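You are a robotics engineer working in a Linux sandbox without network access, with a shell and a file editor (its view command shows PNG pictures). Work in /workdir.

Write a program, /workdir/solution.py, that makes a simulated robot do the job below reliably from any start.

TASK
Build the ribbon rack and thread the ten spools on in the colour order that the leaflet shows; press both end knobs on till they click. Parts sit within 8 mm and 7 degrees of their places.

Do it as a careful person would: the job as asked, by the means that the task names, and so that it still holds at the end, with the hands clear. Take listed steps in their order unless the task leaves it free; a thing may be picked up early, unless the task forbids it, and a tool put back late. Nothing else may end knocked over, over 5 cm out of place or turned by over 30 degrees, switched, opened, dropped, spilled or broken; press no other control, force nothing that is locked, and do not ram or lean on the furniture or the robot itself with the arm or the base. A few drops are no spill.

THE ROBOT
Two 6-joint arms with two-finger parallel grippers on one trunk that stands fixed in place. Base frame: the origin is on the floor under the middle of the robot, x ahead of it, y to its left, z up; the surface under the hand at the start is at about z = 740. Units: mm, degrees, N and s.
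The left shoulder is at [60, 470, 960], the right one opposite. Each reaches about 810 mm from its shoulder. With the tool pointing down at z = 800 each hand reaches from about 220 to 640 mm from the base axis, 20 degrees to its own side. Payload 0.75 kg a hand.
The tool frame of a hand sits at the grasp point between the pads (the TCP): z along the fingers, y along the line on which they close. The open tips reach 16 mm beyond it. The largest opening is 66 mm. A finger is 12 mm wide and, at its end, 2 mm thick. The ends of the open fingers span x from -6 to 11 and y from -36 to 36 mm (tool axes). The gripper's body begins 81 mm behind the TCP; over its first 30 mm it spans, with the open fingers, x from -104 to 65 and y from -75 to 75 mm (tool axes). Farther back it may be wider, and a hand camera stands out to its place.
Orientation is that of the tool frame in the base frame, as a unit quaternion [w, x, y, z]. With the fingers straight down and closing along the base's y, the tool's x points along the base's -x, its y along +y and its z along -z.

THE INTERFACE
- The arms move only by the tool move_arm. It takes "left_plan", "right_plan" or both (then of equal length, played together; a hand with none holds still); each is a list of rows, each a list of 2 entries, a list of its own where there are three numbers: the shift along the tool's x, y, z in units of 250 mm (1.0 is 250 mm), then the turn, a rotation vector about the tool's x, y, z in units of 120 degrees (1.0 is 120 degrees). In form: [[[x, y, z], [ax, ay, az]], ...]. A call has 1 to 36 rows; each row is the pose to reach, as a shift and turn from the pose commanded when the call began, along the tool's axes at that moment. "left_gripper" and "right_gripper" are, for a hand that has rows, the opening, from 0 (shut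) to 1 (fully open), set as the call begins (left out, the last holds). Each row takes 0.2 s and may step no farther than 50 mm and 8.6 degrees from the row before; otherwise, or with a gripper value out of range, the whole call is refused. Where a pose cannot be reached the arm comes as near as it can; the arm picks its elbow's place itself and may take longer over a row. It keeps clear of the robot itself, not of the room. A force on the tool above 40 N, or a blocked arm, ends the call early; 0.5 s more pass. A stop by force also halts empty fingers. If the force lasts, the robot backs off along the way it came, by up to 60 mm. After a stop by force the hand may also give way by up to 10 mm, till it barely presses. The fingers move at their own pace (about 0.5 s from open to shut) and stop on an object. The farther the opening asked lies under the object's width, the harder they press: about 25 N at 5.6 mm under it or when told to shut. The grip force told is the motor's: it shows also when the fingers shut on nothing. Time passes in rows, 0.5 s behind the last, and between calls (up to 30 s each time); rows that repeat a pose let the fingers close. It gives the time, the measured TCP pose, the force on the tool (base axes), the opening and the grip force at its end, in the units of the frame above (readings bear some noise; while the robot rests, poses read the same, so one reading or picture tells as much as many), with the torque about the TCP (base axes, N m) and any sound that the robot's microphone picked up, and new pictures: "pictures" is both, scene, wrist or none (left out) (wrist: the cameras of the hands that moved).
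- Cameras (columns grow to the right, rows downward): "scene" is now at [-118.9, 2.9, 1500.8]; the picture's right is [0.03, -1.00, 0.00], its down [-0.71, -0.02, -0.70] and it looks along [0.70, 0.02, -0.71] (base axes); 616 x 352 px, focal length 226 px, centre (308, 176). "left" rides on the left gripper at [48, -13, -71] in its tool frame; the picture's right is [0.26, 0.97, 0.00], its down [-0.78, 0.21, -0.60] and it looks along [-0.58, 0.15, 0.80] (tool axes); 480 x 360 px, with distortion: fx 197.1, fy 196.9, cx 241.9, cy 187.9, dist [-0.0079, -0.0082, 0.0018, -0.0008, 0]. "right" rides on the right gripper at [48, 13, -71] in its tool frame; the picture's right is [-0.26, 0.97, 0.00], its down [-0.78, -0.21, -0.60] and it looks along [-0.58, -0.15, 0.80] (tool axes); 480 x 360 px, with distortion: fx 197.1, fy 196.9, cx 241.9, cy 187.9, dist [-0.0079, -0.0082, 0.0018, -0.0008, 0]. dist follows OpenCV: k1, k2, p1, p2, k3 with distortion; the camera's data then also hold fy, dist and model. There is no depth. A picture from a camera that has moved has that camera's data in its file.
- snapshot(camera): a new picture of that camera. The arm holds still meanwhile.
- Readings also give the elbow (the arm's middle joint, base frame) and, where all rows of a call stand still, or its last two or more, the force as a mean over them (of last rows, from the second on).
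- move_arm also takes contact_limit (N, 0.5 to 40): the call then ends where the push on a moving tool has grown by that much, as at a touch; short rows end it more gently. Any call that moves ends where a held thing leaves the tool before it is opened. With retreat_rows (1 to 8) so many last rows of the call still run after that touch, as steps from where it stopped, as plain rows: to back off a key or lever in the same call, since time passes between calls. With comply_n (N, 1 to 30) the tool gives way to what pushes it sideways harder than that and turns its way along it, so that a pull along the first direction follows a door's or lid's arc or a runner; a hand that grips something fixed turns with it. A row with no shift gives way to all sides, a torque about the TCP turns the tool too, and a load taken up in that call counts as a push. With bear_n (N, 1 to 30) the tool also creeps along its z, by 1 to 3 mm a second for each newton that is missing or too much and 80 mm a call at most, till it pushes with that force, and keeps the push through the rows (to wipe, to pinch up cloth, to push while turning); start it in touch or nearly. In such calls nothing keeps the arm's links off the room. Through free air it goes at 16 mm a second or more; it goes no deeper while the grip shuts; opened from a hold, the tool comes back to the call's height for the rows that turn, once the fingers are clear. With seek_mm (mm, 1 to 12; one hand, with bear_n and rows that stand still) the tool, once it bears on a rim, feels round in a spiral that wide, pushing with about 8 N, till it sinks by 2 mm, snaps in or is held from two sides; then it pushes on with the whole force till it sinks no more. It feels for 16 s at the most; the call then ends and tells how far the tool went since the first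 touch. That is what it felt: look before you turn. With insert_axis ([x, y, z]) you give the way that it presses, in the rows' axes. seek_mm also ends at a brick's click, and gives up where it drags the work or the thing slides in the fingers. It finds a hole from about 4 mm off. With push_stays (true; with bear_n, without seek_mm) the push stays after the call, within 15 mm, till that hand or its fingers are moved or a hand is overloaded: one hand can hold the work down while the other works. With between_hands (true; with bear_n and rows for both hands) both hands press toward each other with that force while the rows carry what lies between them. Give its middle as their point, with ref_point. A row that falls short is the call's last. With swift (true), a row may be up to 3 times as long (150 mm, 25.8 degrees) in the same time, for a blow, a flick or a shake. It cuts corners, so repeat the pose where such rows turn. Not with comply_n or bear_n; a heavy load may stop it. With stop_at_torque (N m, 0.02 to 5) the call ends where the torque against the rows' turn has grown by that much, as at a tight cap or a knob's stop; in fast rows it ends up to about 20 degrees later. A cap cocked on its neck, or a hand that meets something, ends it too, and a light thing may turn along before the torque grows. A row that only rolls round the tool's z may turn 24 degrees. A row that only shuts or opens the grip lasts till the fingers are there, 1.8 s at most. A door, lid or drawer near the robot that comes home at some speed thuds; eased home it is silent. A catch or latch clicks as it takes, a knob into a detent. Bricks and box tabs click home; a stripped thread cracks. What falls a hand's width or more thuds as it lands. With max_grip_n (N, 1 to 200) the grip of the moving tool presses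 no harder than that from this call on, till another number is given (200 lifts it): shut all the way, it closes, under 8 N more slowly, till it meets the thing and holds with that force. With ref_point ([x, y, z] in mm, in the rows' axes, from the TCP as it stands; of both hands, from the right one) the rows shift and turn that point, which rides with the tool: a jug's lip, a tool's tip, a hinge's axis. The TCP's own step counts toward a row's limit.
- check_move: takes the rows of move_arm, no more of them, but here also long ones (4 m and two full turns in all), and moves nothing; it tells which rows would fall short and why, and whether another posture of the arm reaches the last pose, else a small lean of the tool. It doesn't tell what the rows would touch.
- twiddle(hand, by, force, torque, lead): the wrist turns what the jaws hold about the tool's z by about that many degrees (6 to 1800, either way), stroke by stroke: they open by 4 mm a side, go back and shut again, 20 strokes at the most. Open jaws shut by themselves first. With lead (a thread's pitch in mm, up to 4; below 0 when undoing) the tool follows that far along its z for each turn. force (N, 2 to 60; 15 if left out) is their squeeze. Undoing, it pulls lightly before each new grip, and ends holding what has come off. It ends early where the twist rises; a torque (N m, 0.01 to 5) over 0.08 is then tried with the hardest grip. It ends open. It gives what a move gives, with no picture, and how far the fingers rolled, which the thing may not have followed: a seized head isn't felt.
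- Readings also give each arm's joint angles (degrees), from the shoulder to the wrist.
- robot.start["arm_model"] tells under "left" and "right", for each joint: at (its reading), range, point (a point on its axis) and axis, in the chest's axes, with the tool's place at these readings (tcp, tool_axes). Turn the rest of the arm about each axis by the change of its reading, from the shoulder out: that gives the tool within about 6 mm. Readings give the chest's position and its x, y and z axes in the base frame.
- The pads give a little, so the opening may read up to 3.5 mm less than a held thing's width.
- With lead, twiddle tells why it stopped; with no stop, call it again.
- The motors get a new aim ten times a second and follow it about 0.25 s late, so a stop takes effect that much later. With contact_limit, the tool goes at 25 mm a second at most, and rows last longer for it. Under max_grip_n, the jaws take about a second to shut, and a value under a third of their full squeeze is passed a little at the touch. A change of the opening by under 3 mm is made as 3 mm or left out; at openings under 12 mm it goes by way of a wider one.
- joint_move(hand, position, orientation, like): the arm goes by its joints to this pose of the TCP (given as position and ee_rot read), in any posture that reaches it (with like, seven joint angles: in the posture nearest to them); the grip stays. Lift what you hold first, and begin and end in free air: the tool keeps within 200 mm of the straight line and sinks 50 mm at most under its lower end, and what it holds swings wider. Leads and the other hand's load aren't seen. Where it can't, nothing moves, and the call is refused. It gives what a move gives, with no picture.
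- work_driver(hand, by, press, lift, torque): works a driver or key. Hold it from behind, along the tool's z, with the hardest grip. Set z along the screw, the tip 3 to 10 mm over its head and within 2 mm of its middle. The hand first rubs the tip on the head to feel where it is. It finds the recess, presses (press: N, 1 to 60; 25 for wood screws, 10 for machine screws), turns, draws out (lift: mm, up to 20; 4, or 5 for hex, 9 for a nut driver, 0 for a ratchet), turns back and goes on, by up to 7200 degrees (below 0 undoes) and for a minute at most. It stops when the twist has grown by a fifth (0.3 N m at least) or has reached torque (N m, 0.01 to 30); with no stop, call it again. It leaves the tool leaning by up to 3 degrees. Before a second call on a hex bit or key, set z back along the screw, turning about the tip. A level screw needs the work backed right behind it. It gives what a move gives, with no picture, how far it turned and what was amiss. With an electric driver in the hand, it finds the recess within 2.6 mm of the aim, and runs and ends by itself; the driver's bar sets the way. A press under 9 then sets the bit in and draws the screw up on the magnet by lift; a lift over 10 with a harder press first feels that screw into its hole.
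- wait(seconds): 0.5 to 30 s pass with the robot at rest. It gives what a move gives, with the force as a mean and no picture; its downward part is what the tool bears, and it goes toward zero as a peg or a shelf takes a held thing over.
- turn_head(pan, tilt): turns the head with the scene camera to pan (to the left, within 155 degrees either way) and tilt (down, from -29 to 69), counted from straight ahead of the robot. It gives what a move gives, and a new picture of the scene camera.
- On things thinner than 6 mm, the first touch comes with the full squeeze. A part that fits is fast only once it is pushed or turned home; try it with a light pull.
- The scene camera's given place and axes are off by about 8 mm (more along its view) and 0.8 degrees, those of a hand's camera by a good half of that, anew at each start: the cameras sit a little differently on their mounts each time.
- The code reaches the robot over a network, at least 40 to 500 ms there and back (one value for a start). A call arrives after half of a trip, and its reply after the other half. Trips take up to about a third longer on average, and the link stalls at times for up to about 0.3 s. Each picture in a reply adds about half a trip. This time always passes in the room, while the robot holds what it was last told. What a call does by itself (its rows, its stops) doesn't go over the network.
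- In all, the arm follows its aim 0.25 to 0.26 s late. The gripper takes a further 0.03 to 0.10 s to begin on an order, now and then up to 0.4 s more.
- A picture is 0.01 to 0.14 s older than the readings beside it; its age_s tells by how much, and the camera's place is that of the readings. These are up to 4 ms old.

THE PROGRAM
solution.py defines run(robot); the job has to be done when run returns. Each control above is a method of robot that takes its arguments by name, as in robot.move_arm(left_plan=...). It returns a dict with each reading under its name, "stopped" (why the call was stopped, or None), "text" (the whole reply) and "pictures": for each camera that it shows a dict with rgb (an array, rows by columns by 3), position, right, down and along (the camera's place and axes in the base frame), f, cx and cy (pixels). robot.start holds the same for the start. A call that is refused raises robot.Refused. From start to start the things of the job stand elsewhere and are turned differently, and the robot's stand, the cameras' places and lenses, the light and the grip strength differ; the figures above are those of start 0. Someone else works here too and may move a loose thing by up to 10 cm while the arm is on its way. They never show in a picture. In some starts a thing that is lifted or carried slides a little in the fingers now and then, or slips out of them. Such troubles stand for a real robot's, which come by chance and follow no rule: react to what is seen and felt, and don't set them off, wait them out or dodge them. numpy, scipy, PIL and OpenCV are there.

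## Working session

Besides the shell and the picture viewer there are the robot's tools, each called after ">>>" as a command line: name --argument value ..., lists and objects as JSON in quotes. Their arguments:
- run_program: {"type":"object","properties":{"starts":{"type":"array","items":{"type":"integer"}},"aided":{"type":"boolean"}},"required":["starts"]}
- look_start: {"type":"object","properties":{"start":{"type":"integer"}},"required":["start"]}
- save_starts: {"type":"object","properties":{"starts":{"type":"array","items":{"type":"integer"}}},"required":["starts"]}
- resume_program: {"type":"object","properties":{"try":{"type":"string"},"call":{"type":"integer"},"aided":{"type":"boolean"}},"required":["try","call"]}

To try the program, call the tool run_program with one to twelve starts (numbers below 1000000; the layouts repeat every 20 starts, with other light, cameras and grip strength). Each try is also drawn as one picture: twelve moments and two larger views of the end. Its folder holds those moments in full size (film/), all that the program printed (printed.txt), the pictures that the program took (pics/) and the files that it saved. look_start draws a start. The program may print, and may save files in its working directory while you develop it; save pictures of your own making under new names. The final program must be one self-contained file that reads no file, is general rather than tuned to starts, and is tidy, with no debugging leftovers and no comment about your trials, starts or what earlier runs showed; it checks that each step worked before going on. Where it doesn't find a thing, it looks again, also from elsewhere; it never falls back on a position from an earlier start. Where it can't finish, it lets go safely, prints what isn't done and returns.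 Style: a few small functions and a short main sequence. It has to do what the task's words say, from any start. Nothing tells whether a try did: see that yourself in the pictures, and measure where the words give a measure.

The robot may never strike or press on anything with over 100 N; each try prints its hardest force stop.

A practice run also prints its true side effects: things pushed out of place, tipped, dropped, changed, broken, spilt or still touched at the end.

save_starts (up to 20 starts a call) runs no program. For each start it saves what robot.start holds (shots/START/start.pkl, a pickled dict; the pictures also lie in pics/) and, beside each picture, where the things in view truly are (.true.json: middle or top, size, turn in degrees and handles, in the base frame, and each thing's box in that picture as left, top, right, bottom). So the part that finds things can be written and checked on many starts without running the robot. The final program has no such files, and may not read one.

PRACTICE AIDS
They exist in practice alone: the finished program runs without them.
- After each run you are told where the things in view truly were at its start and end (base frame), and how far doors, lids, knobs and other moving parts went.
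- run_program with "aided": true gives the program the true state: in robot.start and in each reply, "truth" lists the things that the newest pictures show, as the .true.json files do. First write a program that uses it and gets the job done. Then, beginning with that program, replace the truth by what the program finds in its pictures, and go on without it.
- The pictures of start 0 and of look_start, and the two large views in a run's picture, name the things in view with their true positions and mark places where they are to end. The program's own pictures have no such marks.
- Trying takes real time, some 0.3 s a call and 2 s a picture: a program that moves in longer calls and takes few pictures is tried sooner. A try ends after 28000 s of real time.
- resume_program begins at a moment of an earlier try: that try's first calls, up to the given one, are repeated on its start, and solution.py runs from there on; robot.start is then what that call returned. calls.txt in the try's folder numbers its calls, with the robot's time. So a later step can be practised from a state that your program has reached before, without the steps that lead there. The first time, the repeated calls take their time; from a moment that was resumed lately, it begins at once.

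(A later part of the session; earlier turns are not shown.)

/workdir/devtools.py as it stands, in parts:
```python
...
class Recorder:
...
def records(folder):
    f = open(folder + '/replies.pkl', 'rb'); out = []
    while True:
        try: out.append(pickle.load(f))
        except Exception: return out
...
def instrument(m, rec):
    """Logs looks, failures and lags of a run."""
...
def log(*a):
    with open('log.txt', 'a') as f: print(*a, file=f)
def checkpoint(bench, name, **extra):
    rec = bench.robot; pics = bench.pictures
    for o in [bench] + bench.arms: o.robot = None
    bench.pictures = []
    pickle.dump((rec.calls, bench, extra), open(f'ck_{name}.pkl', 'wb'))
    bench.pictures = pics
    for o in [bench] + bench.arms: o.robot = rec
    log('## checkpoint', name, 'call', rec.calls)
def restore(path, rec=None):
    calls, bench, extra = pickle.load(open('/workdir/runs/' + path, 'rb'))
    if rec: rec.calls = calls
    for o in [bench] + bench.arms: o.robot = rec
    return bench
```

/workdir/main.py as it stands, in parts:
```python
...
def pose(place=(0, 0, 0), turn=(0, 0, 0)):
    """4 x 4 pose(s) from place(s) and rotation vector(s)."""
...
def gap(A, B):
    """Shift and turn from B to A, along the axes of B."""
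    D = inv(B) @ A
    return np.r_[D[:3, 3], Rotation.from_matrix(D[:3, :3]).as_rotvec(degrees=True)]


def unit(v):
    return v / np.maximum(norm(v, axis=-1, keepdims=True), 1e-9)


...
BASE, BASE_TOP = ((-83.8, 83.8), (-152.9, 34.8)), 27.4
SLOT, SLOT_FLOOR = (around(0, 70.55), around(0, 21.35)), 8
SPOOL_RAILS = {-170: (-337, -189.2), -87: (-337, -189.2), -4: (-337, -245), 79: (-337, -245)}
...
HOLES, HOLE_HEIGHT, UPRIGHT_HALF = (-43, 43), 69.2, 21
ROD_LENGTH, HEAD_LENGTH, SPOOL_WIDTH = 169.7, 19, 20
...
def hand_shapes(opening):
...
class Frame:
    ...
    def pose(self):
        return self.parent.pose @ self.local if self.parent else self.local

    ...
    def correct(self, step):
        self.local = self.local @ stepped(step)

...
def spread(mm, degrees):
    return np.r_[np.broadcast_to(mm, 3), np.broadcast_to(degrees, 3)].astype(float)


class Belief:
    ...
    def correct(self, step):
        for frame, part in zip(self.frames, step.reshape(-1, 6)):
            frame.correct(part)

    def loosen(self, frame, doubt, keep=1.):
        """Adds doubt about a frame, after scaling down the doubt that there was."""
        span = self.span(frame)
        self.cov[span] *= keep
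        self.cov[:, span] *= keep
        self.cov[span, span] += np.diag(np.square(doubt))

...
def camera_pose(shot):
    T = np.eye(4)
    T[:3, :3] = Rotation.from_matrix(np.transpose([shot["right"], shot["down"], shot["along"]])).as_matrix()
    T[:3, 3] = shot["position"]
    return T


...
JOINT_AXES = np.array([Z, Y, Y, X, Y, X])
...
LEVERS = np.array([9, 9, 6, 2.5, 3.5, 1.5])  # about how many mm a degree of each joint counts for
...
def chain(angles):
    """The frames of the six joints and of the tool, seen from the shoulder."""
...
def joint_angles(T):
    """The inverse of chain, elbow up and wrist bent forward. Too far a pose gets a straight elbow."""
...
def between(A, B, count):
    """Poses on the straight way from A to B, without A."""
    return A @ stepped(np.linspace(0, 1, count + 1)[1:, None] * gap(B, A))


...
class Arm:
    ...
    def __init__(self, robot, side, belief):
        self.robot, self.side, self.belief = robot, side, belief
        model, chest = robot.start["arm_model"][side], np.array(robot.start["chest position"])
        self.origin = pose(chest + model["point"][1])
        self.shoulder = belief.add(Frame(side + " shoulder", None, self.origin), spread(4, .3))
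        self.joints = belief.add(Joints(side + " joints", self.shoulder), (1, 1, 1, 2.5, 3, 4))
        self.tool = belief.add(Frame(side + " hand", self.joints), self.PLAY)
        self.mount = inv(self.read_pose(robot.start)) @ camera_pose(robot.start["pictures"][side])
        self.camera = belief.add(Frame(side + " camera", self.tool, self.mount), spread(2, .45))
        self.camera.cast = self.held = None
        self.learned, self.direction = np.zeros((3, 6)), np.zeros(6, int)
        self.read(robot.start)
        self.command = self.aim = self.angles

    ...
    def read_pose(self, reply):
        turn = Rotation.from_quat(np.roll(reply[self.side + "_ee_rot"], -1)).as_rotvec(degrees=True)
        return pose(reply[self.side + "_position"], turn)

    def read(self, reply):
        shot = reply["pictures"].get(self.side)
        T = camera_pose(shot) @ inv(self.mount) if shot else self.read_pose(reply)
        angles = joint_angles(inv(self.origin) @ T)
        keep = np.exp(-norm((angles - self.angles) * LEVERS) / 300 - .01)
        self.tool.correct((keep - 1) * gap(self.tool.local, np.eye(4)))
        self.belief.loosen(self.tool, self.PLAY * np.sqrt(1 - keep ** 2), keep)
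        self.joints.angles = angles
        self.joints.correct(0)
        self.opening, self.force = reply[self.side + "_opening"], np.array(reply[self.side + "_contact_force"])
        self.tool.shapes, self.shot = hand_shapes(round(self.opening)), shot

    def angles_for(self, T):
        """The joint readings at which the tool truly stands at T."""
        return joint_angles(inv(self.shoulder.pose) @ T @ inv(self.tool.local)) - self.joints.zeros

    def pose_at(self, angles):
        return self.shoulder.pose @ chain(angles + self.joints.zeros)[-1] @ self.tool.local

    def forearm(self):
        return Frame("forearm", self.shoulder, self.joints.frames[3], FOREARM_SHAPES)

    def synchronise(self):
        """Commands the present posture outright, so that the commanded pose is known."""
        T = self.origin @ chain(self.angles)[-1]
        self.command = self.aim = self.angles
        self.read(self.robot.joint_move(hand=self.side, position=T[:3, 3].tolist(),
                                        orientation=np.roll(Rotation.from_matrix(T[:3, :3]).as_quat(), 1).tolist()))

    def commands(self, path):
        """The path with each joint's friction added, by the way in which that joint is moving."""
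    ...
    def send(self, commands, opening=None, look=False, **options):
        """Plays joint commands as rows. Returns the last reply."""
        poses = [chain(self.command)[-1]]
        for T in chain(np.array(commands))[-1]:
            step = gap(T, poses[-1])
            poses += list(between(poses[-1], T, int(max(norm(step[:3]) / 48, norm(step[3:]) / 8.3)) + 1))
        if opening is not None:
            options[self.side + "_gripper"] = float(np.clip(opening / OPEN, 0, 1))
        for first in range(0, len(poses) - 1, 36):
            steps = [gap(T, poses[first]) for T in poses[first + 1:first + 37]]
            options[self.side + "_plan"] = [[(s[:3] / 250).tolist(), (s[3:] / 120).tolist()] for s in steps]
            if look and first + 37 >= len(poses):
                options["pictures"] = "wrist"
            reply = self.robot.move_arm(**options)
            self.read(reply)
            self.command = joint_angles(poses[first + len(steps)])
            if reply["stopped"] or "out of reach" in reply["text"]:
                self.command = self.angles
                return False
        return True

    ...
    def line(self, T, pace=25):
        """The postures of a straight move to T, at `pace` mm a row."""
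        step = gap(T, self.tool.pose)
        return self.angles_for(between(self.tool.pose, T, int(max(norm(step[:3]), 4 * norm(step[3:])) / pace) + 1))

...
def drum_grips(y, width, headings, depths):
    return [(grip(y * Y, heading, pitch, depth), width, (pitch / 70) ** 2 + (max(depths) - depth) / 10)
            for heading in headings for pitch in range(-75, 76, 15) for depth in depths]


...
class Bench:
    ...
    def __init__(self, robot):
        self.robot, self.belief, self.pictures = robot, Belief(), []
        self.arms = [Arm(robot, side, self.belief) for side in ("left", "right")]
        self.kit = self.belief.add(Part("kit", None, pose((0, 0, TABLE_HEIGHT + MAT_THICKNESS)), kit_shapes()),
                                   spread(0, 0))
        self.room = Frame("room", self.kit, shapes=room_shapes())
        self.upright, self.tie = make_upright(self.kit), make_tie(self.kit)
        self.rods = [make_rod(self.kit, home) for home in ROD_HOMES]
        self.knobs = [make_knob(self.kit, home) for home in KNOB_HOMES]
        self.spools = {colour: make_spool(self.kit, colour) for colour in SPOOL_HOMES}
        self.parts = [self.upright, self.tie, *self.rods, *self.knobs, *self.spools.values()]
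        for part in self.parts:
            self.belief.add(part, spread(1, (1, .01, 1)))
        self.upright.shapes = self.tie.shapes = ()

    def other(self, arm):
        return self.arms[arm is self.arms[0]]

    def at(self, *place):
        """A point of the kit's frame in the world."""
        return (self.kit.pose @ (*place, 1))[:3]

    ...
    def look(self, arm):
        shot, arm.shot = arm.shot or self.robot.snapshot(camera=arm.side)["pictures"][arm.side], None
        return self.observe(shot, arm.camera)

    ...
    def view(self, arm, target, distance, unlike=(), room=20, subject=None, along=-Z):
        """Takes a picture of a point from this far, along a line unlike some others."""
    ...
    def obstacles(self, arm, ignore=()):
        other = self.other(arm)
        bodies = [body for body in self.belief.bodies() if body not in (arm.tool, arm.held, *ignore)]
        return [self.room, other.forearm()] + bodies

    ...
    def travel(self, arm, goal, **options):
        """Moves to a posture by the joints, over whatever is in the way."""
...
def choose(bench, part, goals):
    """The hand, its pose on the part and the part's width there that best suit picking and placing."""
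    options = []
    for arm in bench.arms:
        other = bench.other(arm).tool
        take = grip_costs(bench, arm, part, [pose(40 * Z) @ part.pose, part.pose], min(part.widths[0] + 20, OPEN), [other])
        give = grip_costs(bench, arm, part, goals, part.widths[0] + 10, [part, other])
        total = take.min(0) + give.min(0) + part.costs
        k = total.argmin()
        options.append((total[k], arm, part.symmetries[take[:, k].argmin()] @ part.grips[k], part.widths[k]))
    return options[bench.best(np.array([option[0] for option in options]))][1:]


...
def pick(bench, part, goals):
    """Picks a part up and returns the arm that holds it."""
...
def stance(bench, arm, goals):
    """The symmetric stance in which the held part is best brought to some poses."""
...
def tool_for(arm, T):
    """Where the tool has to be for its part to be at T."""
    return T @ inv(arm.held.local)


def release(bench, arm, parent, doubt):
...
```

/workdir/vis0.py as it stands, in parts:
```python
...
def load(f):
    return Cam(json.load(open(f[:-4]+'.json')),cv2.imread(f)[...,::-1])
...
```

View /workdir/start0/pics/000_scene.png

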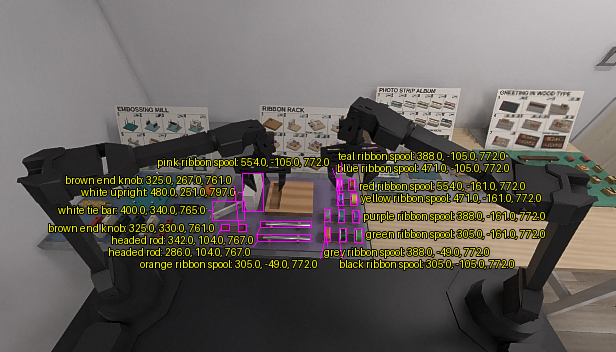

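```bash
cd /workdir && ls runs runs/010_start0 && cat runs/010_start0/log.txt | cut -c1-260 && cat runs/010_start0/calls.txt | tail -30 | cut -c1-200; cat build.sh tile.py replay.py
```

```text
runs:
002_start1
003_start0
004_start0
005_start0
006_start0
007_start0
007_start20
008_start0
008_start20
009_start0
009_start15
010_start0

runs/010_start0:
calls.txt
ck_above.pkl
ck_survey.pkl
film
film.png
lags.pkl
log.txt
ov
pics
printed.txt
replies.pkl
solution.py
   [2] l n19 miss [-0.6  0.7 -0.4] q [  0. -15. 105.  -0.  85.   0.] F [ 7.  -2.2  2.2] open 66.1
   [4] r n24 miss [-0.1 -0.5  0. ] q [ -0. -15. 105.   0.  85.  -0.] F [8.1 1.9 2.3] open 66.1
[5] head camera 0.4s kit:1713/0.84/0.58 green:27/0.70/0.19!
   [6] r n33 miss [-0.6 -1.2 -2.3] q [ 84.  16. 108. -43.  51. 125.] F [-0.1  0.4  3.4] open 66.1
[6] right camera 0.5s kit:1138/0.78/0.66
   [7] r n11 miss [-2.3 -1.3  0.2] q [ 55.  15.  90. -10.  56. 121.] F [-2.6 -1.1 -4.9] open 66.1
[7] right camera 0.4s kit:667/0.90/0.80
   [8] r n11 miss [ 0.4 -2.7 -1.6] q [ 31.  27.  73.  28.  73. 143.] F [-10.   -6.3  -2.3] open 66.1
[8] right camera 0.2s kit:883/0.85/0.78
   [9] r n28 miss [-1.   0.6 -0.8] q [  0. -15. 105.  -0.  85.   0.] F [6.6 2.1 3.1] open 66.1
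   [10] l n21 miss [-1.3  0.8 -0.8] q [-51.  21.  78.  -0.  81. -51.] F [-6.   7.8 -1.6] open 66.1
[10] left camera 0.5s kit:987/0.91/0.78
   [11] l n17 miss [-0.2 -0.3 -3.2] q [ -3.  24.  83. -34.  91. -89.] F [-0.6  0.2  1.6] open 66.1
[11] left camera 0.3s kit:650/0.77/0.47
   [12] l n19 miss [ 0.1 -1.4  0. ] q [ -47.   40.   58.   26.   89. -143.] F [-9.6 10.3 -2.1] open 66.1
[12] left camera 0.1s kit:586/0.69/0.68
   [13] l n31 miss [-0.6 -0.4  0.1] q [  15.   -5.  129.  -56.   51. -100.] F [ 7.   0.4 -1. ] open 66.1
[13] left camera 0.3s kit:1277/0.67/0.53 green:24/0.96/0.13! orange:40/0.38/0.23! purple:22/1.00/0.13! teal:35/0.60/0.20! yellow:25/0.92/0.20! blue:25/0.68/0.21! red:25/0.76/0.21!
[14] left camera 0.3s kit:953/0.88/0.70 green:24/0.88/0.14! orange:40/0.47/0.24! purple:22/0.86/0.19! teal:34/0.62/0.19! yellow:25/0.64/0.20! blue:25/0.48/0.25! red:25/0.64/0.22! pink:18/0.22/0.29!
## checkpoint survey call 14
== pick upright
   [15] r n1 miss [-1.1 -0.9 -0.2] q [ -0. -15. 105.  -0.  85.   0.] F [-1.2  0.9 -4.9] open 66.1
   [16] l n24 miss [-0.1  0.7  0.1] q [-27.  29.  81.  -2.  72. -23.] F [-9.3  5.1  0. ] open 66.1
[16] left camera 0.1s kit:349/0.85/0.66 upright:79/1.00/0.93
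   [17] l n4 miss [-0.7  2.5 -1.6] q [-27.  33.  85.  -1.  65. -23.] F [ 0.3 -1.3  3.4] open 61.9
[17] left camera 0.1s kit:267/0.90/0.59 upright:74/0.99/0.90
   [18] l n2 miss [ 0.2 -0.7 -1.7] q [-27.  35.  85.  -2.  62. -23.] F [0.7 0.8 2.6] open 61.9
   [19] l n1 miss [0.9 0.1 1.2] q [-27.  35.  85.  -2.  62. -23.] F [ 1.6 -0.1  3.5] open 61.9
   [20] l n1 miss [-0.3  0.6  0.1] q [-27.  35.  86.  -1.  62. -23.] F [ 2.7 -1.7  2. ] open 61.9
   [22] l n5 miss [-0.8 -0.4 -4.2] q [-27.  31.  83.  -1.  69. -23.] F [ 1.7  0.4 -8.8] open 41.8
[22] left camera 0.3s kit:145/0.86/0.39 upright:48/0.90/0.56
grip [  -0.78   -1.03   73.8  -179.71    0.38   -0.66]
   [24] l n29 miss [-0.3 -1.9 -1.5] q [-36.  40.  67.  -1.  74. 147.] F [-6.5  4.4 -1.6] open 41.8
[24] left camera 0.2s kit:175/0.88/0.44 upright:52/0.90/0.37
[-0.96 -2.8  41.69  0.04 -0.08  0.21]
   [25] r n28 miss [-1.1  1.6  0.8] q [ 52.  40.  82.  43.  18. -75.] F [-6.6 -7.3  3.7] open 66.1
[25] right camera 0.3s kit:278/0.90/0.74 upright:121/0.74/0.63
[-1.25 -3.65 41.5  -0.35 -0.08  0.2 ]
   [26] l n2 miss [-1.4  2.4 -4.2] q [-36.  41.  69.  -1.  73. 148.] F [ 0.7 -1.9  3.6] open 41.8
   [27] l n1 miss [-0.6  1.9 -1.7] q [-36.  41.  68.  -1.  73. 148.] F [ 0.5 -0.5 -7.7] open 41.8
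   [28] l n1 miss [0.1 0.5 0.5] q [-36.  40.  68.  -1.  74. 148.] F [-0.5  2.4 -7.2] open 41.8
[29] left camera 0.2s kit:171/0.80/0.75 upright:55/0.93/0.87 purple:16/0.88/0.18!
[ 0.2   1.02 32.58  0.3  -0.04 -0.11]
[30] right camera 0.1s kit:274/0.81/0.77 upright:128/0.54/0.65
[ 0.56  1.08 32.66  0.41  0.07 -0.13]
   [31] l n1 miss [-1.1 -1.  -1.7] q [-36.  40.  68.  -1.  73. 148.] F [10.7 -7.8 -5. ] open 41.8
   [32] l n1 miss [-2.  -0.2 -2.4] q [-36.  40.  69.  -2.  73. 148.] F [12.7 -9.7 -5.9] open 41.8
   [33] l n1 miss [-0.4 -0.3  0.6] q [-36.  40.  68.  -1.  73. 148.] F [-0.3 -1.  -8.7] open 41.8
   [34] l n1 miss [ 0.8 -1.3  0.6] q [-36.  40.  68.  -2.  73. 148.] F [-2.3  1.3 -2.5] open 41.8
   [35] l n1 miss [-0.4  0.5 -0.9] q [-36.  40.  69.  -1.  73. 148.] F [-10.    6.3  -1.9] open 41.8
   [36] l n1 miss [-0.2  0.6 -0.9] q [-36.  40.  68.  -1.  73. 148.] F [-9.2  6.  -2.9] open 41.8
   [37] l n1 miss [-0.2  0.6 -1.4] q [-36.  41.  68.  -1.  73. 148.] F [-11.    7.2  -1.7] open 41.8
[38] left camera 0.2s kit:163/0.82/0.73 upright:55/0.91/0.80 purple:16/0.81/0.23!
[-0.54  0.8  30.84  0.13  0.3   0.02]
[39] right camera 0.1s kit:251/0.50/0.69 upright:123/0.57/0.52
[-0.35  0.68 30.85  0.17  0.35 -0.01]
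## checkpoint above call 39
10 42.1 s move_arm
11 48.2 s move_arm
12 53.5 s move_arm
13 60.9 s move_arm
14 65.5 s snapshot
15 67.1 s move_arm
16 74.3 s move_arm
17 76.2 s move_arm
18 77.8 s move_arm
19 78.8 s move_arm
20 79.8 s move_arm
21 81.9 s move_arm
22 83.8 s move_arm
23 92.5 s move_arm
24 94.1 s move_arm
25 101.0 s move_arm
26 102.7 s move_arm
27 103.7 s move_arm
28 104.8 s move_arm
29 105.1 s snapshot
30 105.8 s snapshot
31 107.1 s move_arm
32 108.2 s move_arm
33 109.2 s move_arm
34 110.2 s move_arm
35 111.2 s move_arm
36 112.3 s move_arm
37 113.3 s move_arm
38 113.6 s snapshot
39 114.4 s snapshot
#!/bin/sh
cd /workdir && cat src/[a-z]_*.py > main.py && python -c "import main"
import cv2,sys,numpy as np
# usage: tile.py out scale cols [-r] files...
out=sys.argv[1]; sc=float(sys.argv[2]); cols=int(sys.argv[3]); fs=sys.argv[4:]
rot=False
if fs[0]=='-r': rot=True; fs=fs[1:]
ims=[]
for f in fs:
    im=cv2.imread(f)
    if rot: im=cv2.rotate(im,cv2.ROTATE_180)
    im=cv2.resize(im,None,fx=sc,fy=sc,interpolation=cv2.INTER_CUBIC if sc>1 else cv2.INTER_AREA)
    cv2.putText(im,f.split('/')[-1][:-4],(3,14),0,0.5,(0,255,255),1)
    ims.append(im)
h=max(i.shape[0] for i in ims); w=max(i.shape[1] for i in ims)
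rows=(len(ims)+cols-1)//cols
o=np.zeros((rows*h,cols*w,3),np.uint8)
for k,im in enumerate(ims):
    o[k//cols*h:k//cols*h+im.shape[0],k%cols*w:k%cols*w+im.shape[1]]=im
cv2.imwrite(out,o)
import sys,json; from devtools import *
import main as m
class Fake:
    def __init__(s,start): s.start=start; s.next=None
    def turn_head(s,**k): return s.next
def replay(folder,draw=False,verbose=True,hook=None):
    R=records(folder); rob=Fake(unpack(R[0][2])); b=m.Bench(rob); os.makedirs('view/ov',exist_ok=True)
    for k,(name,kw,r) in enumerate(R):
        if not k: continue
        r=unpack(r); fit=None; t=time.time()
        if name=='turn_head': rob.next=r; fit=b.find_kit()
        for a in b.arms:
            if a.side+'_plan' in kw or kw.get('hand')==a.side:
                a.read(r)
                if a.shot: fit=b.look(a)
        if fit:
            if verbose: print(k,fit.picture.camera.name,f'{time.time()-t:.1f}s',brief(fit),'play',[m.gap(a.tool.local,np.eye(4)) for a in b.arms if a.camera is fit.picture.camera])
            if draw: overlay(m,fit,f'view/ov/{k:03d}.jpg')
            if hook: hook(k,b,fit)
    return b
if __name__=='__main__':
    b=replay(sys.argv[1],True)
    print('kit',m.gap(b.kit.pose,np.eye(4)))
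    for a in b.arms: print(a.joints.zeros,m.gap(a.shoulder.local,a.origin),m.gap(a.camera.local,a.mount),a.camera.cast)
    for p in b.parts: print(p.name,m.gap(p.local,np.eye(4)))
```

```bash
cd /workdir && python - <<'E'
import re
p='src/d_arm.py'; s=open(p).read()
old=s[s.index("    def read(self, reply):"):s.index("    def angles_for(self, T):")]
new='''    def read(self, reply):
        """Takes in the readings of a reply, or only the camera's place if it is a snapshot."""
        self.shot = reply["pictures"].get(self.side)
        T = camera_pose(self.shot) @ inv(self.mount) if self.shot else self.read_pose(reply)
        angles = joint_angles(inv(self.origin) @ T)
        keep = np.exp(-norm((angles - self.angles) * LEVERS) / 300 - .002)
        self.tool.correct((keep - 1) * gap(self.tool.local, np.eye(4)))
        self.belief.loosen(self.tool, self.PLAY * np.sqrt(1 - keep ** 2), keep)
        self.joints.angles = angles
        self.joints.correct(0)
        if self.side + "_opening" in reply:
            self.opening, self.force = reply[self.side + "_opening"], np.array(reply[self.side + "_contact_force"])
            self.tool.shapes = hand_shapes(round(self.opening))

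    def call(self, control, **arguments):
        reply = getattr(self.robot, control)(**arguments)
        for arm in (self, self.other):
            arm.read(reply)
        return reply

'''
s=s.replace(old,new)
s=s.replace('''        self.read(self.robot.joint_move(hand=self.side, position=T[:3, 3].tolist(),
                                        orientation=np.roll(Rotation.from_matrix(T[:3, :3]).as_quat(), 1).tolist()))''','''        self.call("joint_move", hand=self.side, position=T[:3, 3].tolist(),
                  orientation=np.roll(Rotation.from_matrix(T[:3, :3]).as_quat(), 1).tolist())''')
s=s.replace('''            reply = self.robot.move_arm(**options)
            self.read(reply)
''','''            self.reply = reply = self.call("move_arm", **options)
''')
s=s.replace("self.camera.cast = self.held = None","self.camera.cast = self.held = self.other = None")
open(p,'w').write(s)
p='src/f_bench.py'; s=open(p).read()
s=s.replace('''        shot, arm.shot = arm.shot or self.robot.snapshot(camera=arm.side)["pictures"][arm.side], None
''','''        if not arm.shot:
            arm.read(self.robot.snapshot(camera=arm.side))
        shot, arm.shot = arm.shot, None
''')
s=s.replace('''    def other(self, arm):
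        return self.arms[arm is self.arms[0]]

''','')
s=s.replace('''for side in ("left", "right")]
''','''for side in ("left", "right")]
        self.arms[1].other, self.arms[0].other = self.arms
''')
s=s.replace("other = self.other(arm)\n","other = arm.other\n")
open(p,'w').write(s)
p='src/g_handling.py'; s=open(p).read()
s=s.replace("bench.other(arm)","arm.other")
open(p,'w').write(s)
p='devtools.py'; s=open(p).read()
s=s.replace("    for o in [bench] + bench.arms: o.robot = rec\n    return bench","    for o in [bench] + bench.arms: o.robot = rec\n    bench.arms[1].other, bench.arms[0].other = bench.arms\n    return bench")
open(p,'w').write(s)
E
./build.sh; python - <<'E'
import sys; sys.path.insert(0,'/workdir')
from devtools import *
R=records('/workdir/runs/010_start0')
print(R[39][0],R[39][2].keys(), R[39][2]['text'][:500])
print(R[37][2].keys()); print(R[37][2]['text'])
E
cat > solution.py <<'E'
import sys; sys.path.insert(0, '/workdir')
from devtools import *
import main as m
from main import *
def run(robot):
    rec = Recorder(robot); instrument(m, rec)
    bench = restore('010_start0/ck_above.pkl', rec)
    arm, other = bench.arms; part = bench.upright
    arm.read(robot.start) if 'left_position' in robot.start else None
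    S = np.eye(4)
    def state(tag): log(tag, gap(part.pose, bench.kit.pose), 'lag', gap(chain(arm.command)[-1], chain(arm.angles)[-1]), 'F', arm.force)
    for z in (BASE_TOP - 3, BASE_TOP - 10, BASE_TOP - 16, BASE_TOP - 22, BASE_TOP - 27):
        T = tool_for(arm, bench.kit.pose @ pose(z * Z) @ S)
        arm.send(arm.commands(arm.line(T, 2))); state(z)
    bench.look(arm); state('seen'); bench.look(other); state('seen')
    for k in range(3):
        arm.send([joint_angles(pose(-4 * Z) @ chain(arm.command)[-1])] * 2); state('more')
    bench.look(arm); state('seen'); bench.look(other); state('seen')
    checkpoint(bench, 'down')
E
```

```text
snapshot dict_keys(['stopped', 'text', 'taken', 'pictures']) taken
dict_keys(['stopped', 'text', 'time', 'left_position', 'left_ee_rot', 'left_contact_force', 'left_wrist_torque', 'left_opening', 'left_finger_force', 'left_joint angles', 'left_elbow', 'right_position', 'right_ee_rot', 'right_contact_force', 'right_wrist_torque', 'right_opening', 'right_finger_force', 'right_joint angles', 'right_elbow', "left joints allow a turn about the tool's z of", 'chest position', 'chest axes', 'head pan, tilt', 'pictures'])
time: 113.3
left_position: [475.7, 162.1, 853.5]
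left_ee_rot: [0.0, 0.999, -0.032, -0.021]
left_contact_force: [-11.0, 7.2, -1.7]
left_wrist_torque: [-0.07, -0.02, 0.11]
left_opening: 41.8
left_finger_force: 25.1
left_joint angles: [36.0, 40.5, 0.0, 68.3, 1.4, 73.1, -148.1]
left_elbow: [254.0, 329.0, 1150.1]
right_position: [416.4, 51.6, 849.7]
right_ee_rot: [-0.352, 0.652, -0.652, -0.16]
right_contact_force: [-3.7, -3.5, 2.4]
right_wrist_torque: [-0.03, 0.07, -0.01]
right_opening: 66.1
right_finger_force: 0.0
right_joint angles: [51.7, 40.6, 0.0, 81.4, 43.0, 18.7, -74.7]
right_elbow: [209.2, -281.0, 1148.8]
left joints allow a turn about the tool's z of: [20.0, -320.0]
chest position: [-0.0, 0.1, 959.8]
chest axes: [[1.0, 0.0, -0.0001], [0.0, 1.0, 0.0], [0.0001, 0.0, 1.0]]
head pan, tilt: [0.1, 55.1]
```

>>> resume_program --try "010_start0" --call 39

```text
start 0: the program ran to its end; ended at 130 s after 12 calls; force stops 0; side effects: ribbon upright is still touched; picture: runs/011_start0/film.png
truly, at the start (base frame, mm): white upright middle [480.0, 251.0, 797.0], turned -90.0 degrees; headed rod middle [342.0, 104.0, 767.0], turned 0.0 degrees; blue ribbon spool middle [471.0, -105.0, 772.0], turned 0.0 degrees; purple ribbon spool middle [388.0, -161.0, 772.0], turned 0.0 degrees; pink ribbon spool middle [554.0, -105.0, 772.0], turned 0.0 degrees; grey ribbon spool middle [388.0, -49.0, 772.0], turned 0.0 degrees; black ribbon spool middle [305.0, -105.0, 772.0], turned 0.0 degrees; headed rod middle [286.0, 104.0, 767.0], turned 0.0 degrees; red ribbon spool middle [554.0, -161.0, 772.0], turned 0.0 degrees; orange ribbon spool middle [305.0, -49.0, 772.0], turned 0.0 degrees; yellow ribbon spool middle [471.0, -161.0, 772.0], turned 0.0 degrees; green ribbon spool middle [305.0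, -161.0, 772.0], turned 0.0 degrees; teal ribbon spool middle [388.0, -105.0, 772.0], turned 0.0 degrees; white tie bar middle [400.0, 340.0, 765.0], turned 35.0 degrees; brown end knob middle [325.0, 330.0, 761.0], turned 0.0 degrees; brown end knob middle [325.0, 267.0, 761.0], turned 0.0 degrees
truly, at the end (base frame, mm): white upright middle [475.0, 157.0, 804.0], turned 90.0 degrees; headed rod middle [342.0, 104.0, 767.0], turned 0.0 degrees; blue ribbon spool middle [471.0, -106.0, 772.0], turned 0.0 degrees; purple ribbon spool middle [388.0, -162.0, 772.0], turned 0.0 degrees; grey ribbon spool middle [388.0, -50.0, 772.0], turned 0.0 degrees; black ribbon spool middle [305.0, -106.0, 772.0], turned 0.0 degrees; headed rod middle [286.0, 104.0, 767.0], turned 0.0 degrees; orange ribbon spool middle [305.0, -50.0, 772.0], turned 0.0 degrees; yellow ribbon spool middle [471.0, -162.0, 772.0], turned 0.0 degrees; green ribbon spool middle [305.0, -162.0, 772.0], turned 0.0 degrees; teal ribbon spool middle [388.0, -106.0, 772.0], turned 0.0 degrees; white tie bar middle [400.0, 340.0, 765.0], turned 35.0 degrees; brown end knob middle [325.0, 330.0, 761.0], turned 0.0 degrees; brown end knob middle [325.0, 267.0, 761.0], turned 0.0 degrees; weighted rack base middle [475.0, 98.0, 763.0], turned -90.0 degrees; purple project board middle [430.0, 88.0, 753.0], turned -90.0 degrees
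```

```bash
cd /workdir && cat runs/011_start0/log.txt | cut -c1-330; python tile.py view/a.png 1 2 -r runs/011_start0/ov/050.jpg runs/011_start0/ov/051.jpg; ls runs/011_start0/ov
```

```text
24.4 [ 0.58  1.92 27.4   0.37  0.   -0.15] lag [-0.09  4.89 -3.   -0.65  0.83  0.41] F [-3.8  4.3  3.1]
17.4 [ 2.33 -0.23 17.91 -0.26 -0.65  0.38] lag [-1.78  4.75 -5.52 -0.38 -0.07  0.84] F [ 5.1 -1.1  1.3]
11.399999999999999 [ 1.85  0.1  13.95 -0.01 -0.21  0.37] lag [-0.49  6.12 -7.81 -0.72  0.42  0.81] F [-5.8  6.9 -0.3]
5.399999999999999 [-0.16  0.5   6.75 -0.02 -0.08  0.35] lag [-0.1   5.42 -4.65 -0.66  0.47  0.87] F [1.5 0.1 5. ]
0.3999999999999986 [-0.06  0.4   6.75 -0.02 -0.09  0.35] lag [ 1.05  6.02 -0.77 -0.77  0.66  0.85] F [-4.2  4.1  9. ]
[45] left camera 0.2s kit:93/0.75/0.75 upright:55/0.87/0.88
seen [ 0.08  0.2   6.51 -0.07 -0.15  0.34] lag [ 0.43  6.2  -0.75 -0.8   0.61  0.77] F [-4.2  4.1  9. ]
[46] right camera 0.2s kit:185/0.86/0.79 upright:99/0.83/0.68
seen [ 0.15  0.06  6.66 -0.   -0.11  0.31] lag [ 0.43  6.2  -0.75 -0.8   0.61  0.77] F [-4.2  4.1  9. ]
more [-0.35 -0.21  6.56 -0.02 -0.06  0.27] lag [ 0.99  5.92  3.14 -0.77  0.66  0.74] F [-9.   7.3 13.8]
more [ 0.28 -0.56  6.27 -0.14 -0.17  0.27] lag [ 0.59  5.73  6.87 -0.66  0.54  0.73] F [-6.4  6.3 18.3]
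more [ 0.52 -0.68  6.19 -0.15 -0.29  0.27] lag [ 0.58  5.61 10.77 -0.67  0.43  0.73] F [-6.9  6.7 21.9]
[50] left camera 0.2s kit:87/0.76/0.74 upright:49/0.76/0.84
seen [ 0.83 -0.54  6.43 -0.11 -0.27  0.3 ] lag [ 0.07  5.71 11.15 -0.73  0.44  0.76] F [-6.9  6.7 21.9]
[51] right camera 0.2s kit:236/0.86/0.72 upright:100/0.81/0.58
seen [ 0.75 -0.49  6.54 -0.08 -0.28  0.3 ] lag [ 0.07  5.71 11.15 -0.73  0.44  0.76] F [-6.9  6.7 21.9]
## checkpoint down call 51
045.jpg
046.jpg
050.jpg
051.jpg
```

```bash
cd /workdir && sed -i 's/(around(0, 70.55), around(0, 21.35)), 8/(around(0, 70.55), around(0, 21.35)), 6.5/' src/a_shapes.py && ./build.sh && cat > solution.py <<'E'
import sys; sys.path.insert(0, '/workdir')
from devtools import *
import main as m
from main import *
def run(robot):
    rec = Recorder(robot); instrument(m, rec)
    bench = restore('011_start0/ck_down.pkl', rec)
    arm, other = bench.arms; part = bench.upright
    def state(tag): log(tag, gap(part.pose, bench.kit.pose), 'lag', gap(chain(arm.command)[-1], chain(arm.angles)[-1]), 'F', arm.force)
    def nudge(v, n=2, **k): arm.send(joint_angles(between(chain(arm.command)[-1], pose(v) @ chain(arm.command)[-1], n)), **k)
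    for k in range(5):
        nudge(8 * Z); state('up')
    bench.look(other); state('seen')
    for k in range(5):
        nudge(-9 * Z); state('down')
    nudge(-15 * Z); state('down')
    nudge(28 * Z); state('relax')
    release(bench, arm, bench.kit, spread(.5, .5)); state('released')
    bench.look(other); state('seen')
    checkpoint(bench, 'upright')
    part = bench.rods[0]
    part.grips, part.widths, part.costs = (np.array([g[k] for g in drum_grips(8, 24, (90, -90), (5, 8))]) for k in range(3))
    hole = lambda y: bench.upright.pose @ pose((43, y, HOLE_HEIGHT))
    goals = [hole(UPRIGHT_HALF + ROD_LENGTH + 15), hole(UPRIGHT_HALF)]
    log(gap(goals[0], bench.kit.pose))
    arm = m.pick(bench, part, goals)
    log('grip', gap(part.local, np.eye(4)))
    S = stance(bench, arm, goals)
    bench.travel(arm, arm.angles_for(tool_for(arm, goals[0] @ S)), look=True)
    bench.look(arm); log(gap(part.pose, goals[0] @ S))
    bench.view(arm.other, bench.at(43, 50, 76), 200, room=30, subject=part, along=unit(np.array([1, .2, -.7])))
    log(gap(part.pose, goals[0] @ S))
    checkpoint(bench, 'rod', S=S)
E
```

```text
(no output)
```

>>> resume_program --try "011_start0" --call 51

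```text
start 0: the program ran to its end; ended at 189 s after 27 calls; force stops 0; side effects: ribbon rod0 is still touched; picture: runs/012_start0/film.png
truly, at the start (base frame, mm): white upright middle [480.0, 251.0, 797.0], turned -90.0 degrees; headed rod middle [342.0, 104.0, 767.0], turned 0.0 degrees; blue ribbon spool middle [471.0, -105.0, 772.0], turned 0.0 degrees; purple ribbon spool middle [388.0, -161.0, 772.0], turned 0.0 degrees; pink ribbon spool middle [554.0, -105.0, 772.0], turned 0.0 degrees; grey ribbon spool middle [388.0, -49.0, 772.0], turned 0.0 degrees; black ribbon spool middle [305.0, -105.0, 772.0], turned 0.0 degrees; headed rod middle [286.0, 104.0, 767.0], turned 0.0 degrees; red ribbon spool middle [554.0, -161.0, 772.0], turned 0.0 degrees; orange ribbon spool middle [305.0, -49.0, 772.0], turned 0.0 degrees; yellow ribbon spool middle [471.0, -161.0, 772.0], turned 0.0 degrees; green ribbon spool middle [305.0, -161.0, 772.0], turned 0.0 degrees; teal ribbon spool middle [388.0, -105.0, 772.0], turned 0.0 degrees; white tie bar middle [400.0, 340.0, 765.0], turned 35.0 degrees; brown end knob middle [325.0, 330.0, 761.0], turned 0.0 degrees; brown end knob middle [325.0, 267.0, 761.0], turned 0.0 degrees
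truly, at the end (base frame, mm): white upright middle [473.0, 159.0, 804.0], turned 90.0 degrees; headed rod middle [523.0, 293.0, 806.0], turned -3.0 degrees; blue ribbon spool middle [471.0, -106.0, 772.0], turned 0.0 degrees; purple ribbon spool middle [388.0, -162.0, 772.0], turned 0.0 degrees; grey ribbon spool middle [388.0, -50.0, 772.0], turned 0.0 degrees; black ribbon spool middle [305.0, -106.0, 772.0], turned 0.0 degrees; headed rod middle [286.0, 104.0, 767.0], turned 0.0 degrees; orange ribbon spool middle [305.0, -50.0, 772.0], turned 0.0 degrees; yellow ribbon spool middle [471.0, -162.0, 772.0], turned 0.0 degrees; green ribbon spool middle [305.0, -162.0, 772.0], turned 0.0 degrees; teal ribbon spool middle [388.0, -106.0, 772.0], turned 0.0 degrees; white tie bar middle [400.0, 340.0, 765.0], turned 35.0 degrees; brown end knob middle [325.0, 330.0, 761.0], turned 0.0 degrees; brown end knob middle [325.0, 267.0, 761.0], turned 0.0 degrees; orange hand wheel middle [490.0, 441.0, 774.0], turned 0.0 degrees; silver cross bar middle [580.0, 499.0, 761.0], turned -90.0 degrees
```

```bash
cd /workdir && cat runs/012_start0/log.txt | cut -c1-330; ls runs/012_start0/ov; tail -5 runs/012_start0/printed.txt
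```

```text
up [ 0.13 -0.73  6.18 -0.14 -0.29  0.27] lag [ 0.44  5.55  2.77 -0.67  0.43  0.73] F [-7.3  5.8 14.8]
up [-0.21 -0.7   6.36 -0.14 -0.17  0.27] lag [ 0.4   5.57 -5.04 -0.66  0.54  0.73] F [-8.4  6.4  3.6]
up [-1.19 -0.12  6.93 -0.01  0.05  0.28] lag [  0.83   5.95 -12.47  -0.77   0.78   0.74] F [-4.2  4.  -3.4]
up [-3.06  0.39  9.47  0.36  0.6   0.3 ] lag [  1.65   5.79 -17.96  -1.09   1.36   0.75] F [-0.9  0.3 -5.4]
up [-7.08  2.28 10.28  0.85  1.49  0.77] lag [  3.82   6.65 -25.31  -1.51   2.29   1.22] F [ -2.4   1.9 -11.3]
[57] right camera 0.2s kit:177/0.59/0.70 upright:69/0.42/0.56
seen [-6.94  2.14 10.31  0.85  1.48  0.76] lag [  3.82   6.65 -25.31  -1.51   2.29   1.22] F [ -2.4   1.9 -11.3]
down [-5.96  1.88 10.23  0.73  1.26  0.52] lag [  3.76   6.69 -16.35  -1.41   2.06   0.98] F [ 0.8 -0.7 -1.5]
down [-4.84  1.25  9.06  0.48  0.93  0.51] lag [ 3.56  6.53 -8.47 -1.19  1.71  0.98] F [-2.2  1.1  3. ]
down [-2.55  0.9   6.73  0.22  0.37  0.49] lag [ 2.32  6.65 -1.75 -0.99  1.13  0.97] F [ 0.8  0.2 12.2]
down [-1.97  0.63  6.56  0.09  0.15  0.48] lag [ 2.36  6.56  7.07 -0.88  0.89  0.97] F [-3.9  4.5 20.7]
down [ 1.22  0.87  1.75 -0.17 -0.41  0.57] lag [-0.07  7.25 11.29 -0.67  0.31  1.08] F [-5.9  6.8 23.4]
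down [ 5.95  0.32 -9.81 -0.56 -1.19  0.52] lag [-3.98  7.35 14.69 -0.35 -0.5   1.07] F [-5.   5.3 23.8]
relax [ 3.99  0.85 -8.88 -0.42 -0.74  0.41] lag [ -3.02   7.84 -12.32  -0.45  -0.04   0.96] F [ 1.4 -0.3 -3.8]
   [66] l n5 miss [0.3 0.2 4.5] q [-36.  38.  66.  -1.  78. 148.] F [ 1.3 -0.9 -3.9] open 55.9
[66] left camera 0.3s kit:420/0.69/0.69 purple:17/0.88/0.19!
released [ 4.    0.84 -8.81 -0.72 -0.85  0.19] lag [  3.18   7.55 -23.03  -1.65   2.31   0.52] F [ 1.3 -0.9 -3.9]
[67] right camera 0.2s kit:198/0.49/0.78 upright:127/0.04/0.67!
seen [ 4.    0.82 -8.81 -0.73 -0.85  0.19] lag [  3.18   7.55 -23.03  -1.65   2.31   0.52] F [ 1.3 -0.9 -3.9]
## checkpoint upright call 67
[ 45.31 207.53  58.4   -0.73  -0.85   0.19]
== pick rod
   [68] r n29 miss [-0.6  0.3 -0.6] q [ -0. -15. 105.   0.  85.  -0.] F [7.8 1.4 4.4] open 66.1
   [69] l n21 miss [1.4 1.4 0.8] q [-25.  13. 127. -53.  38. 110.] F [-0.6 -1.4  2.3] open 65.7
[69] left camera 0.3s kit:583/0.75/0.80 rod:137/0.59/0.52 yellow:34/0.21/0.19! red:35/0.14/0.25! pink:25/0.00/0.54!
   [70] l n4 miss [0.1 0.5 1.9] q [-29.  21. 125. -60.  33. 116.] F [-4.2  3.8  3.3] open 43.7
[70] left camera 0.3s kit:290/0.77/0.81 rod:91/0.81/0.39 yellow:32/0.41/0.08!
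   [71] l n2 miss [1.  0.4 1.3] q [-31.  25. 124. -64.  31. 118.] F [-5.4  3.2  4.2] open 43.7
   [72] l n2 miss [ 1.2 -0.3  1.2] q [-31.  25. 123. -65.  31. 119.] F [-4.5  3.3  4.7] open 43.7
   [73] l n1 miss [ 0.6 -0.5  0.3] q [-31.  26. 123. -65.  31. 119.] F [-5.1  3.3  3.4] open 43.7
   [75] l n5 miss [-0.1 -0.   0.6] q [-31.  18. 123. -53.  35. 106.] F [-0.2  0.2 -6.7] open 22.8
[75] left camera 0.4s kit:272/0.75/0.75 upright:28/0.18/0.59! rod:43/0.60/0.40
grip [  -7.26    0.01   14.38 -110.15 -110.19   29.18]
   [76] l n19 miss [ 1.9  3.2 -1.1] q [  2.  36.  91. -38.  60. 118.] F [-6.4 -0.3  2.4] open 22.8
[76] left camera 0.3s kit:312/0.82/0.69 upright:45/0.18/0.45! rod:53/0.72/0.29? rod:21/0.00/0.00! knob:23/0.48/0.19!
[ 1.14  2.93 -1.14  0.27 -0.09 -0.23]
   [78] r n37 miss [-0.  -1.4 -1.8] q [  59.   54.   46.  -21.   28. -134.] F [ -6.5 -11.9   1.5] open 66.1
[78] right camera 0.2s kit:347/0.63/0.65 rod:132/0.82/0.76
[ 1.69  2.48 -1.16  0.15 -0.15 -0.14]
## checkpoint rod call 78
057.jpg
066.jpg
067.jpg
069.jpg
070.jpg
075.jpg
076.jpg
078.jpg
```

```bash
cd /workdir && python tile.py view/a.png 0.8 2 runs/012_start0/ov/066.jpg runs/012_start0/ov/070.jpg runs/012_start0/ov/076.jpg runs/012_start0/ov/078.jpg
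```

```text
(no output)
```

View /workdir/view/a.png

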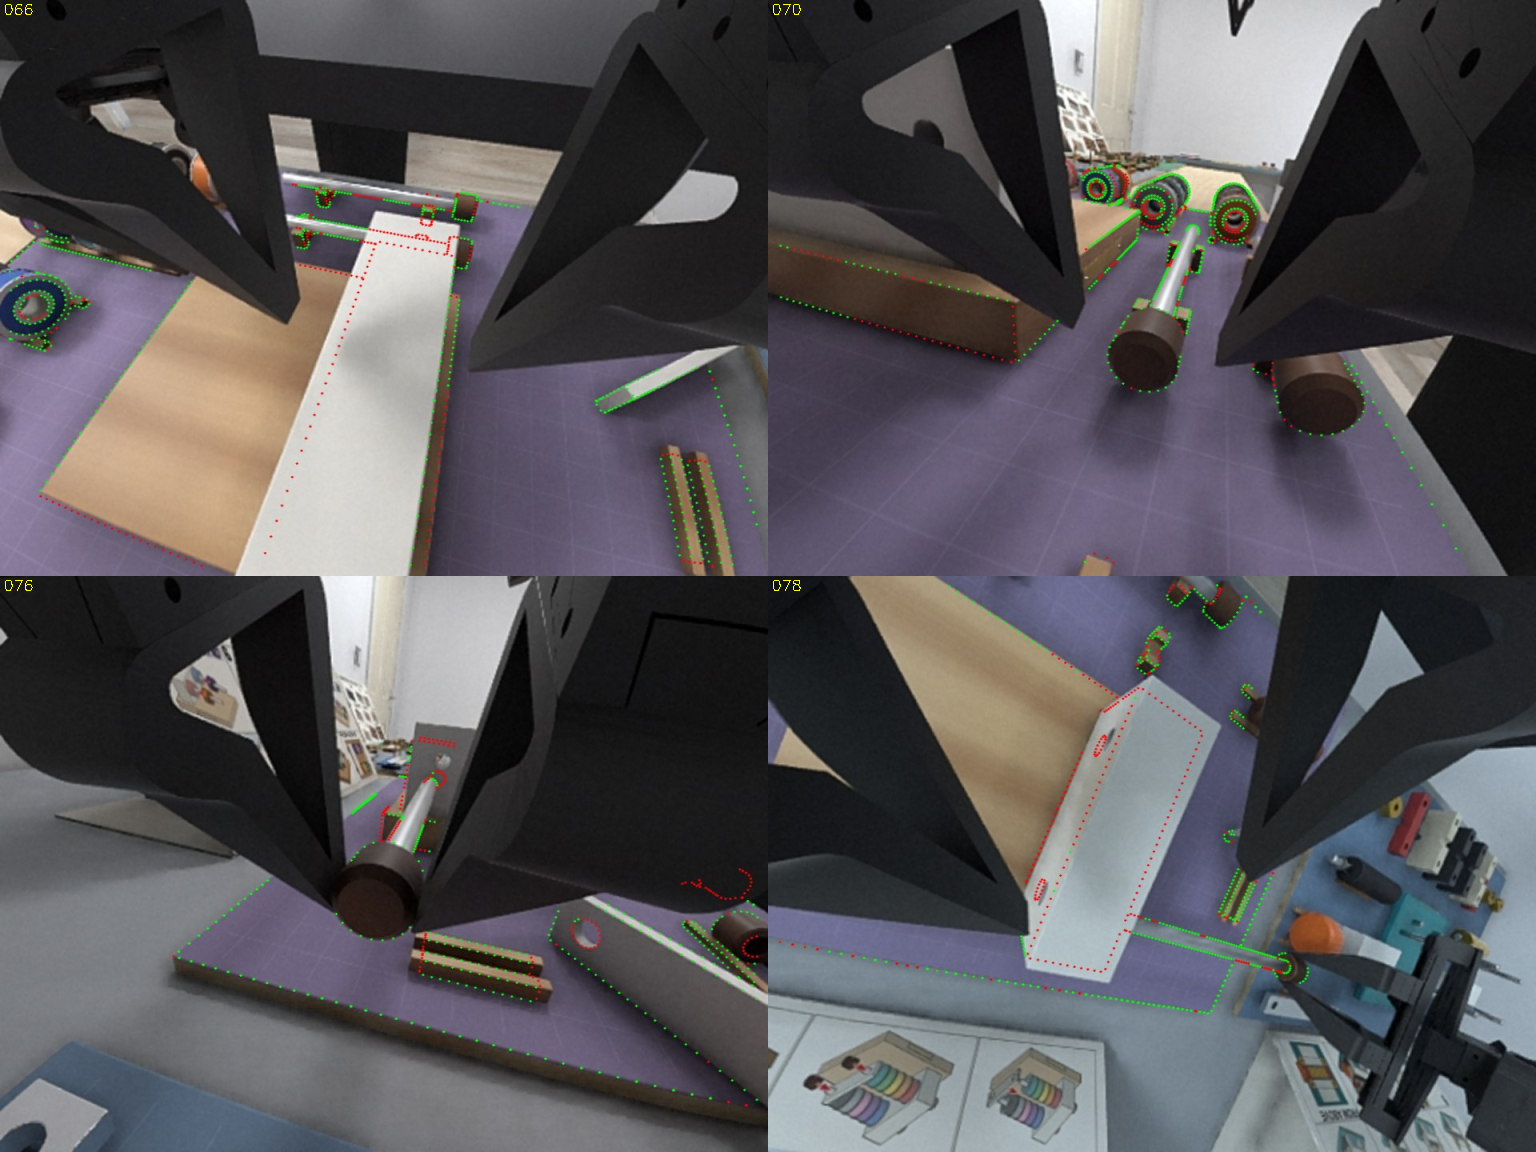

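```bash
cd /workdir && cat > t13.py <<'E'
from devtools import *
import main as m
from main import *
rows=[]
for folder in ['runs/010_start0','runs/009_start0','runs/009_start15','runs/012_start0']:
    try: L=pickle.load(open(folder+'/lags.pkl','rb'))
    except Exception as e: print(folder,e); continue
    R=records(folder)
    for side,before,aim,cmd,q,d,mv,ok,n in L:
        for name,kw,r in R:
            if side+'_plan' in kw and abs(abs(r[side+'_joint angles'][3])-q[2])<.12 and abs(abs(r[side+'_joint angles'][0])-abs(q[0]))<.12 and abs(abs(r[side+'_joint angles'][6])-abs(q[5]))<.12:
                fr=chain(q); tcp=fr[-1][:3,3]; F=np.array(r[side+'_contact_force']); M=np.array(r[side+'_wrist_torque'])
                tau=[ (T[:3,:3]@a)@(M+np.cross((tcp-T[:3,3])/1000,F)) for T,a in zip(fr,JOINT_AXES)]
                rows.append(np.r_[cmd-q,tau,q, r[side+'_opening']]); break
A=np.array(rows); print(len(A))
for j in range(6):
    x=A[:,j]; y=A[:,6+j]; k,c=np.polyfit(x,y,1); print(j,'k',k.round(3),'c',c.round(3),'res',np.std(y-k*x-c).round(3),'range',x.min().round(2),x.max().round(2), 'tau',y.min().round(2),y.max().round(2))
# with gravity-like terms
for j in (1,2,4):
    fr=[chain(q) for q in A[:,12:18]]
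    X_=np.array([[a[j],1,np.hypot(*f[2][:2,3])/300*np.sign(f[2][:2,3]@f[4][:2,3]),np.hypot(*f[4][:2,3])/400,np.hypot(*f[6][:2,3])/400] for a,f in zip(A,fr)])
    w=np.linalg.lstsq(X_,A[:,6+j],rcond=None)[0]; print(j,w,np.std(X_@w-A[:,6+j]))
E
python t13.py
```

```text
92
0 k -0.401 c -0.02 res 0.465 range -0.5 0.44 tau -1.28 1.61
1 k -0.512 c -0.062 res 1.209 range -2.59 -0.03 tau -1.73 4.37
2 k -3.678 c -2.063 res 1.514 range -1.46 0.26 tau -4.2 4.02
3 k -0.319 c 0.038 res 0.217 range -0.58 0.48 tau -0.54 0.51
4 k 0.69 c -0.373 res 1.614 range -0.57 0.51 tau -3.8 3.32
5 k -0.211 c 0.0 res 0.059 range -0.6 0.5 tau -0.14 0.15
1 [-0.31 -3.86 -1.54  1.87  2.58] 1.1156275142465475
2 [-3.49 -2.83  0.81 -0.78  1.2 ] 1.4890805392873765
4 [ 1.23  0.6   3.07 -4.82  2.56] 1.5516727537229393
```

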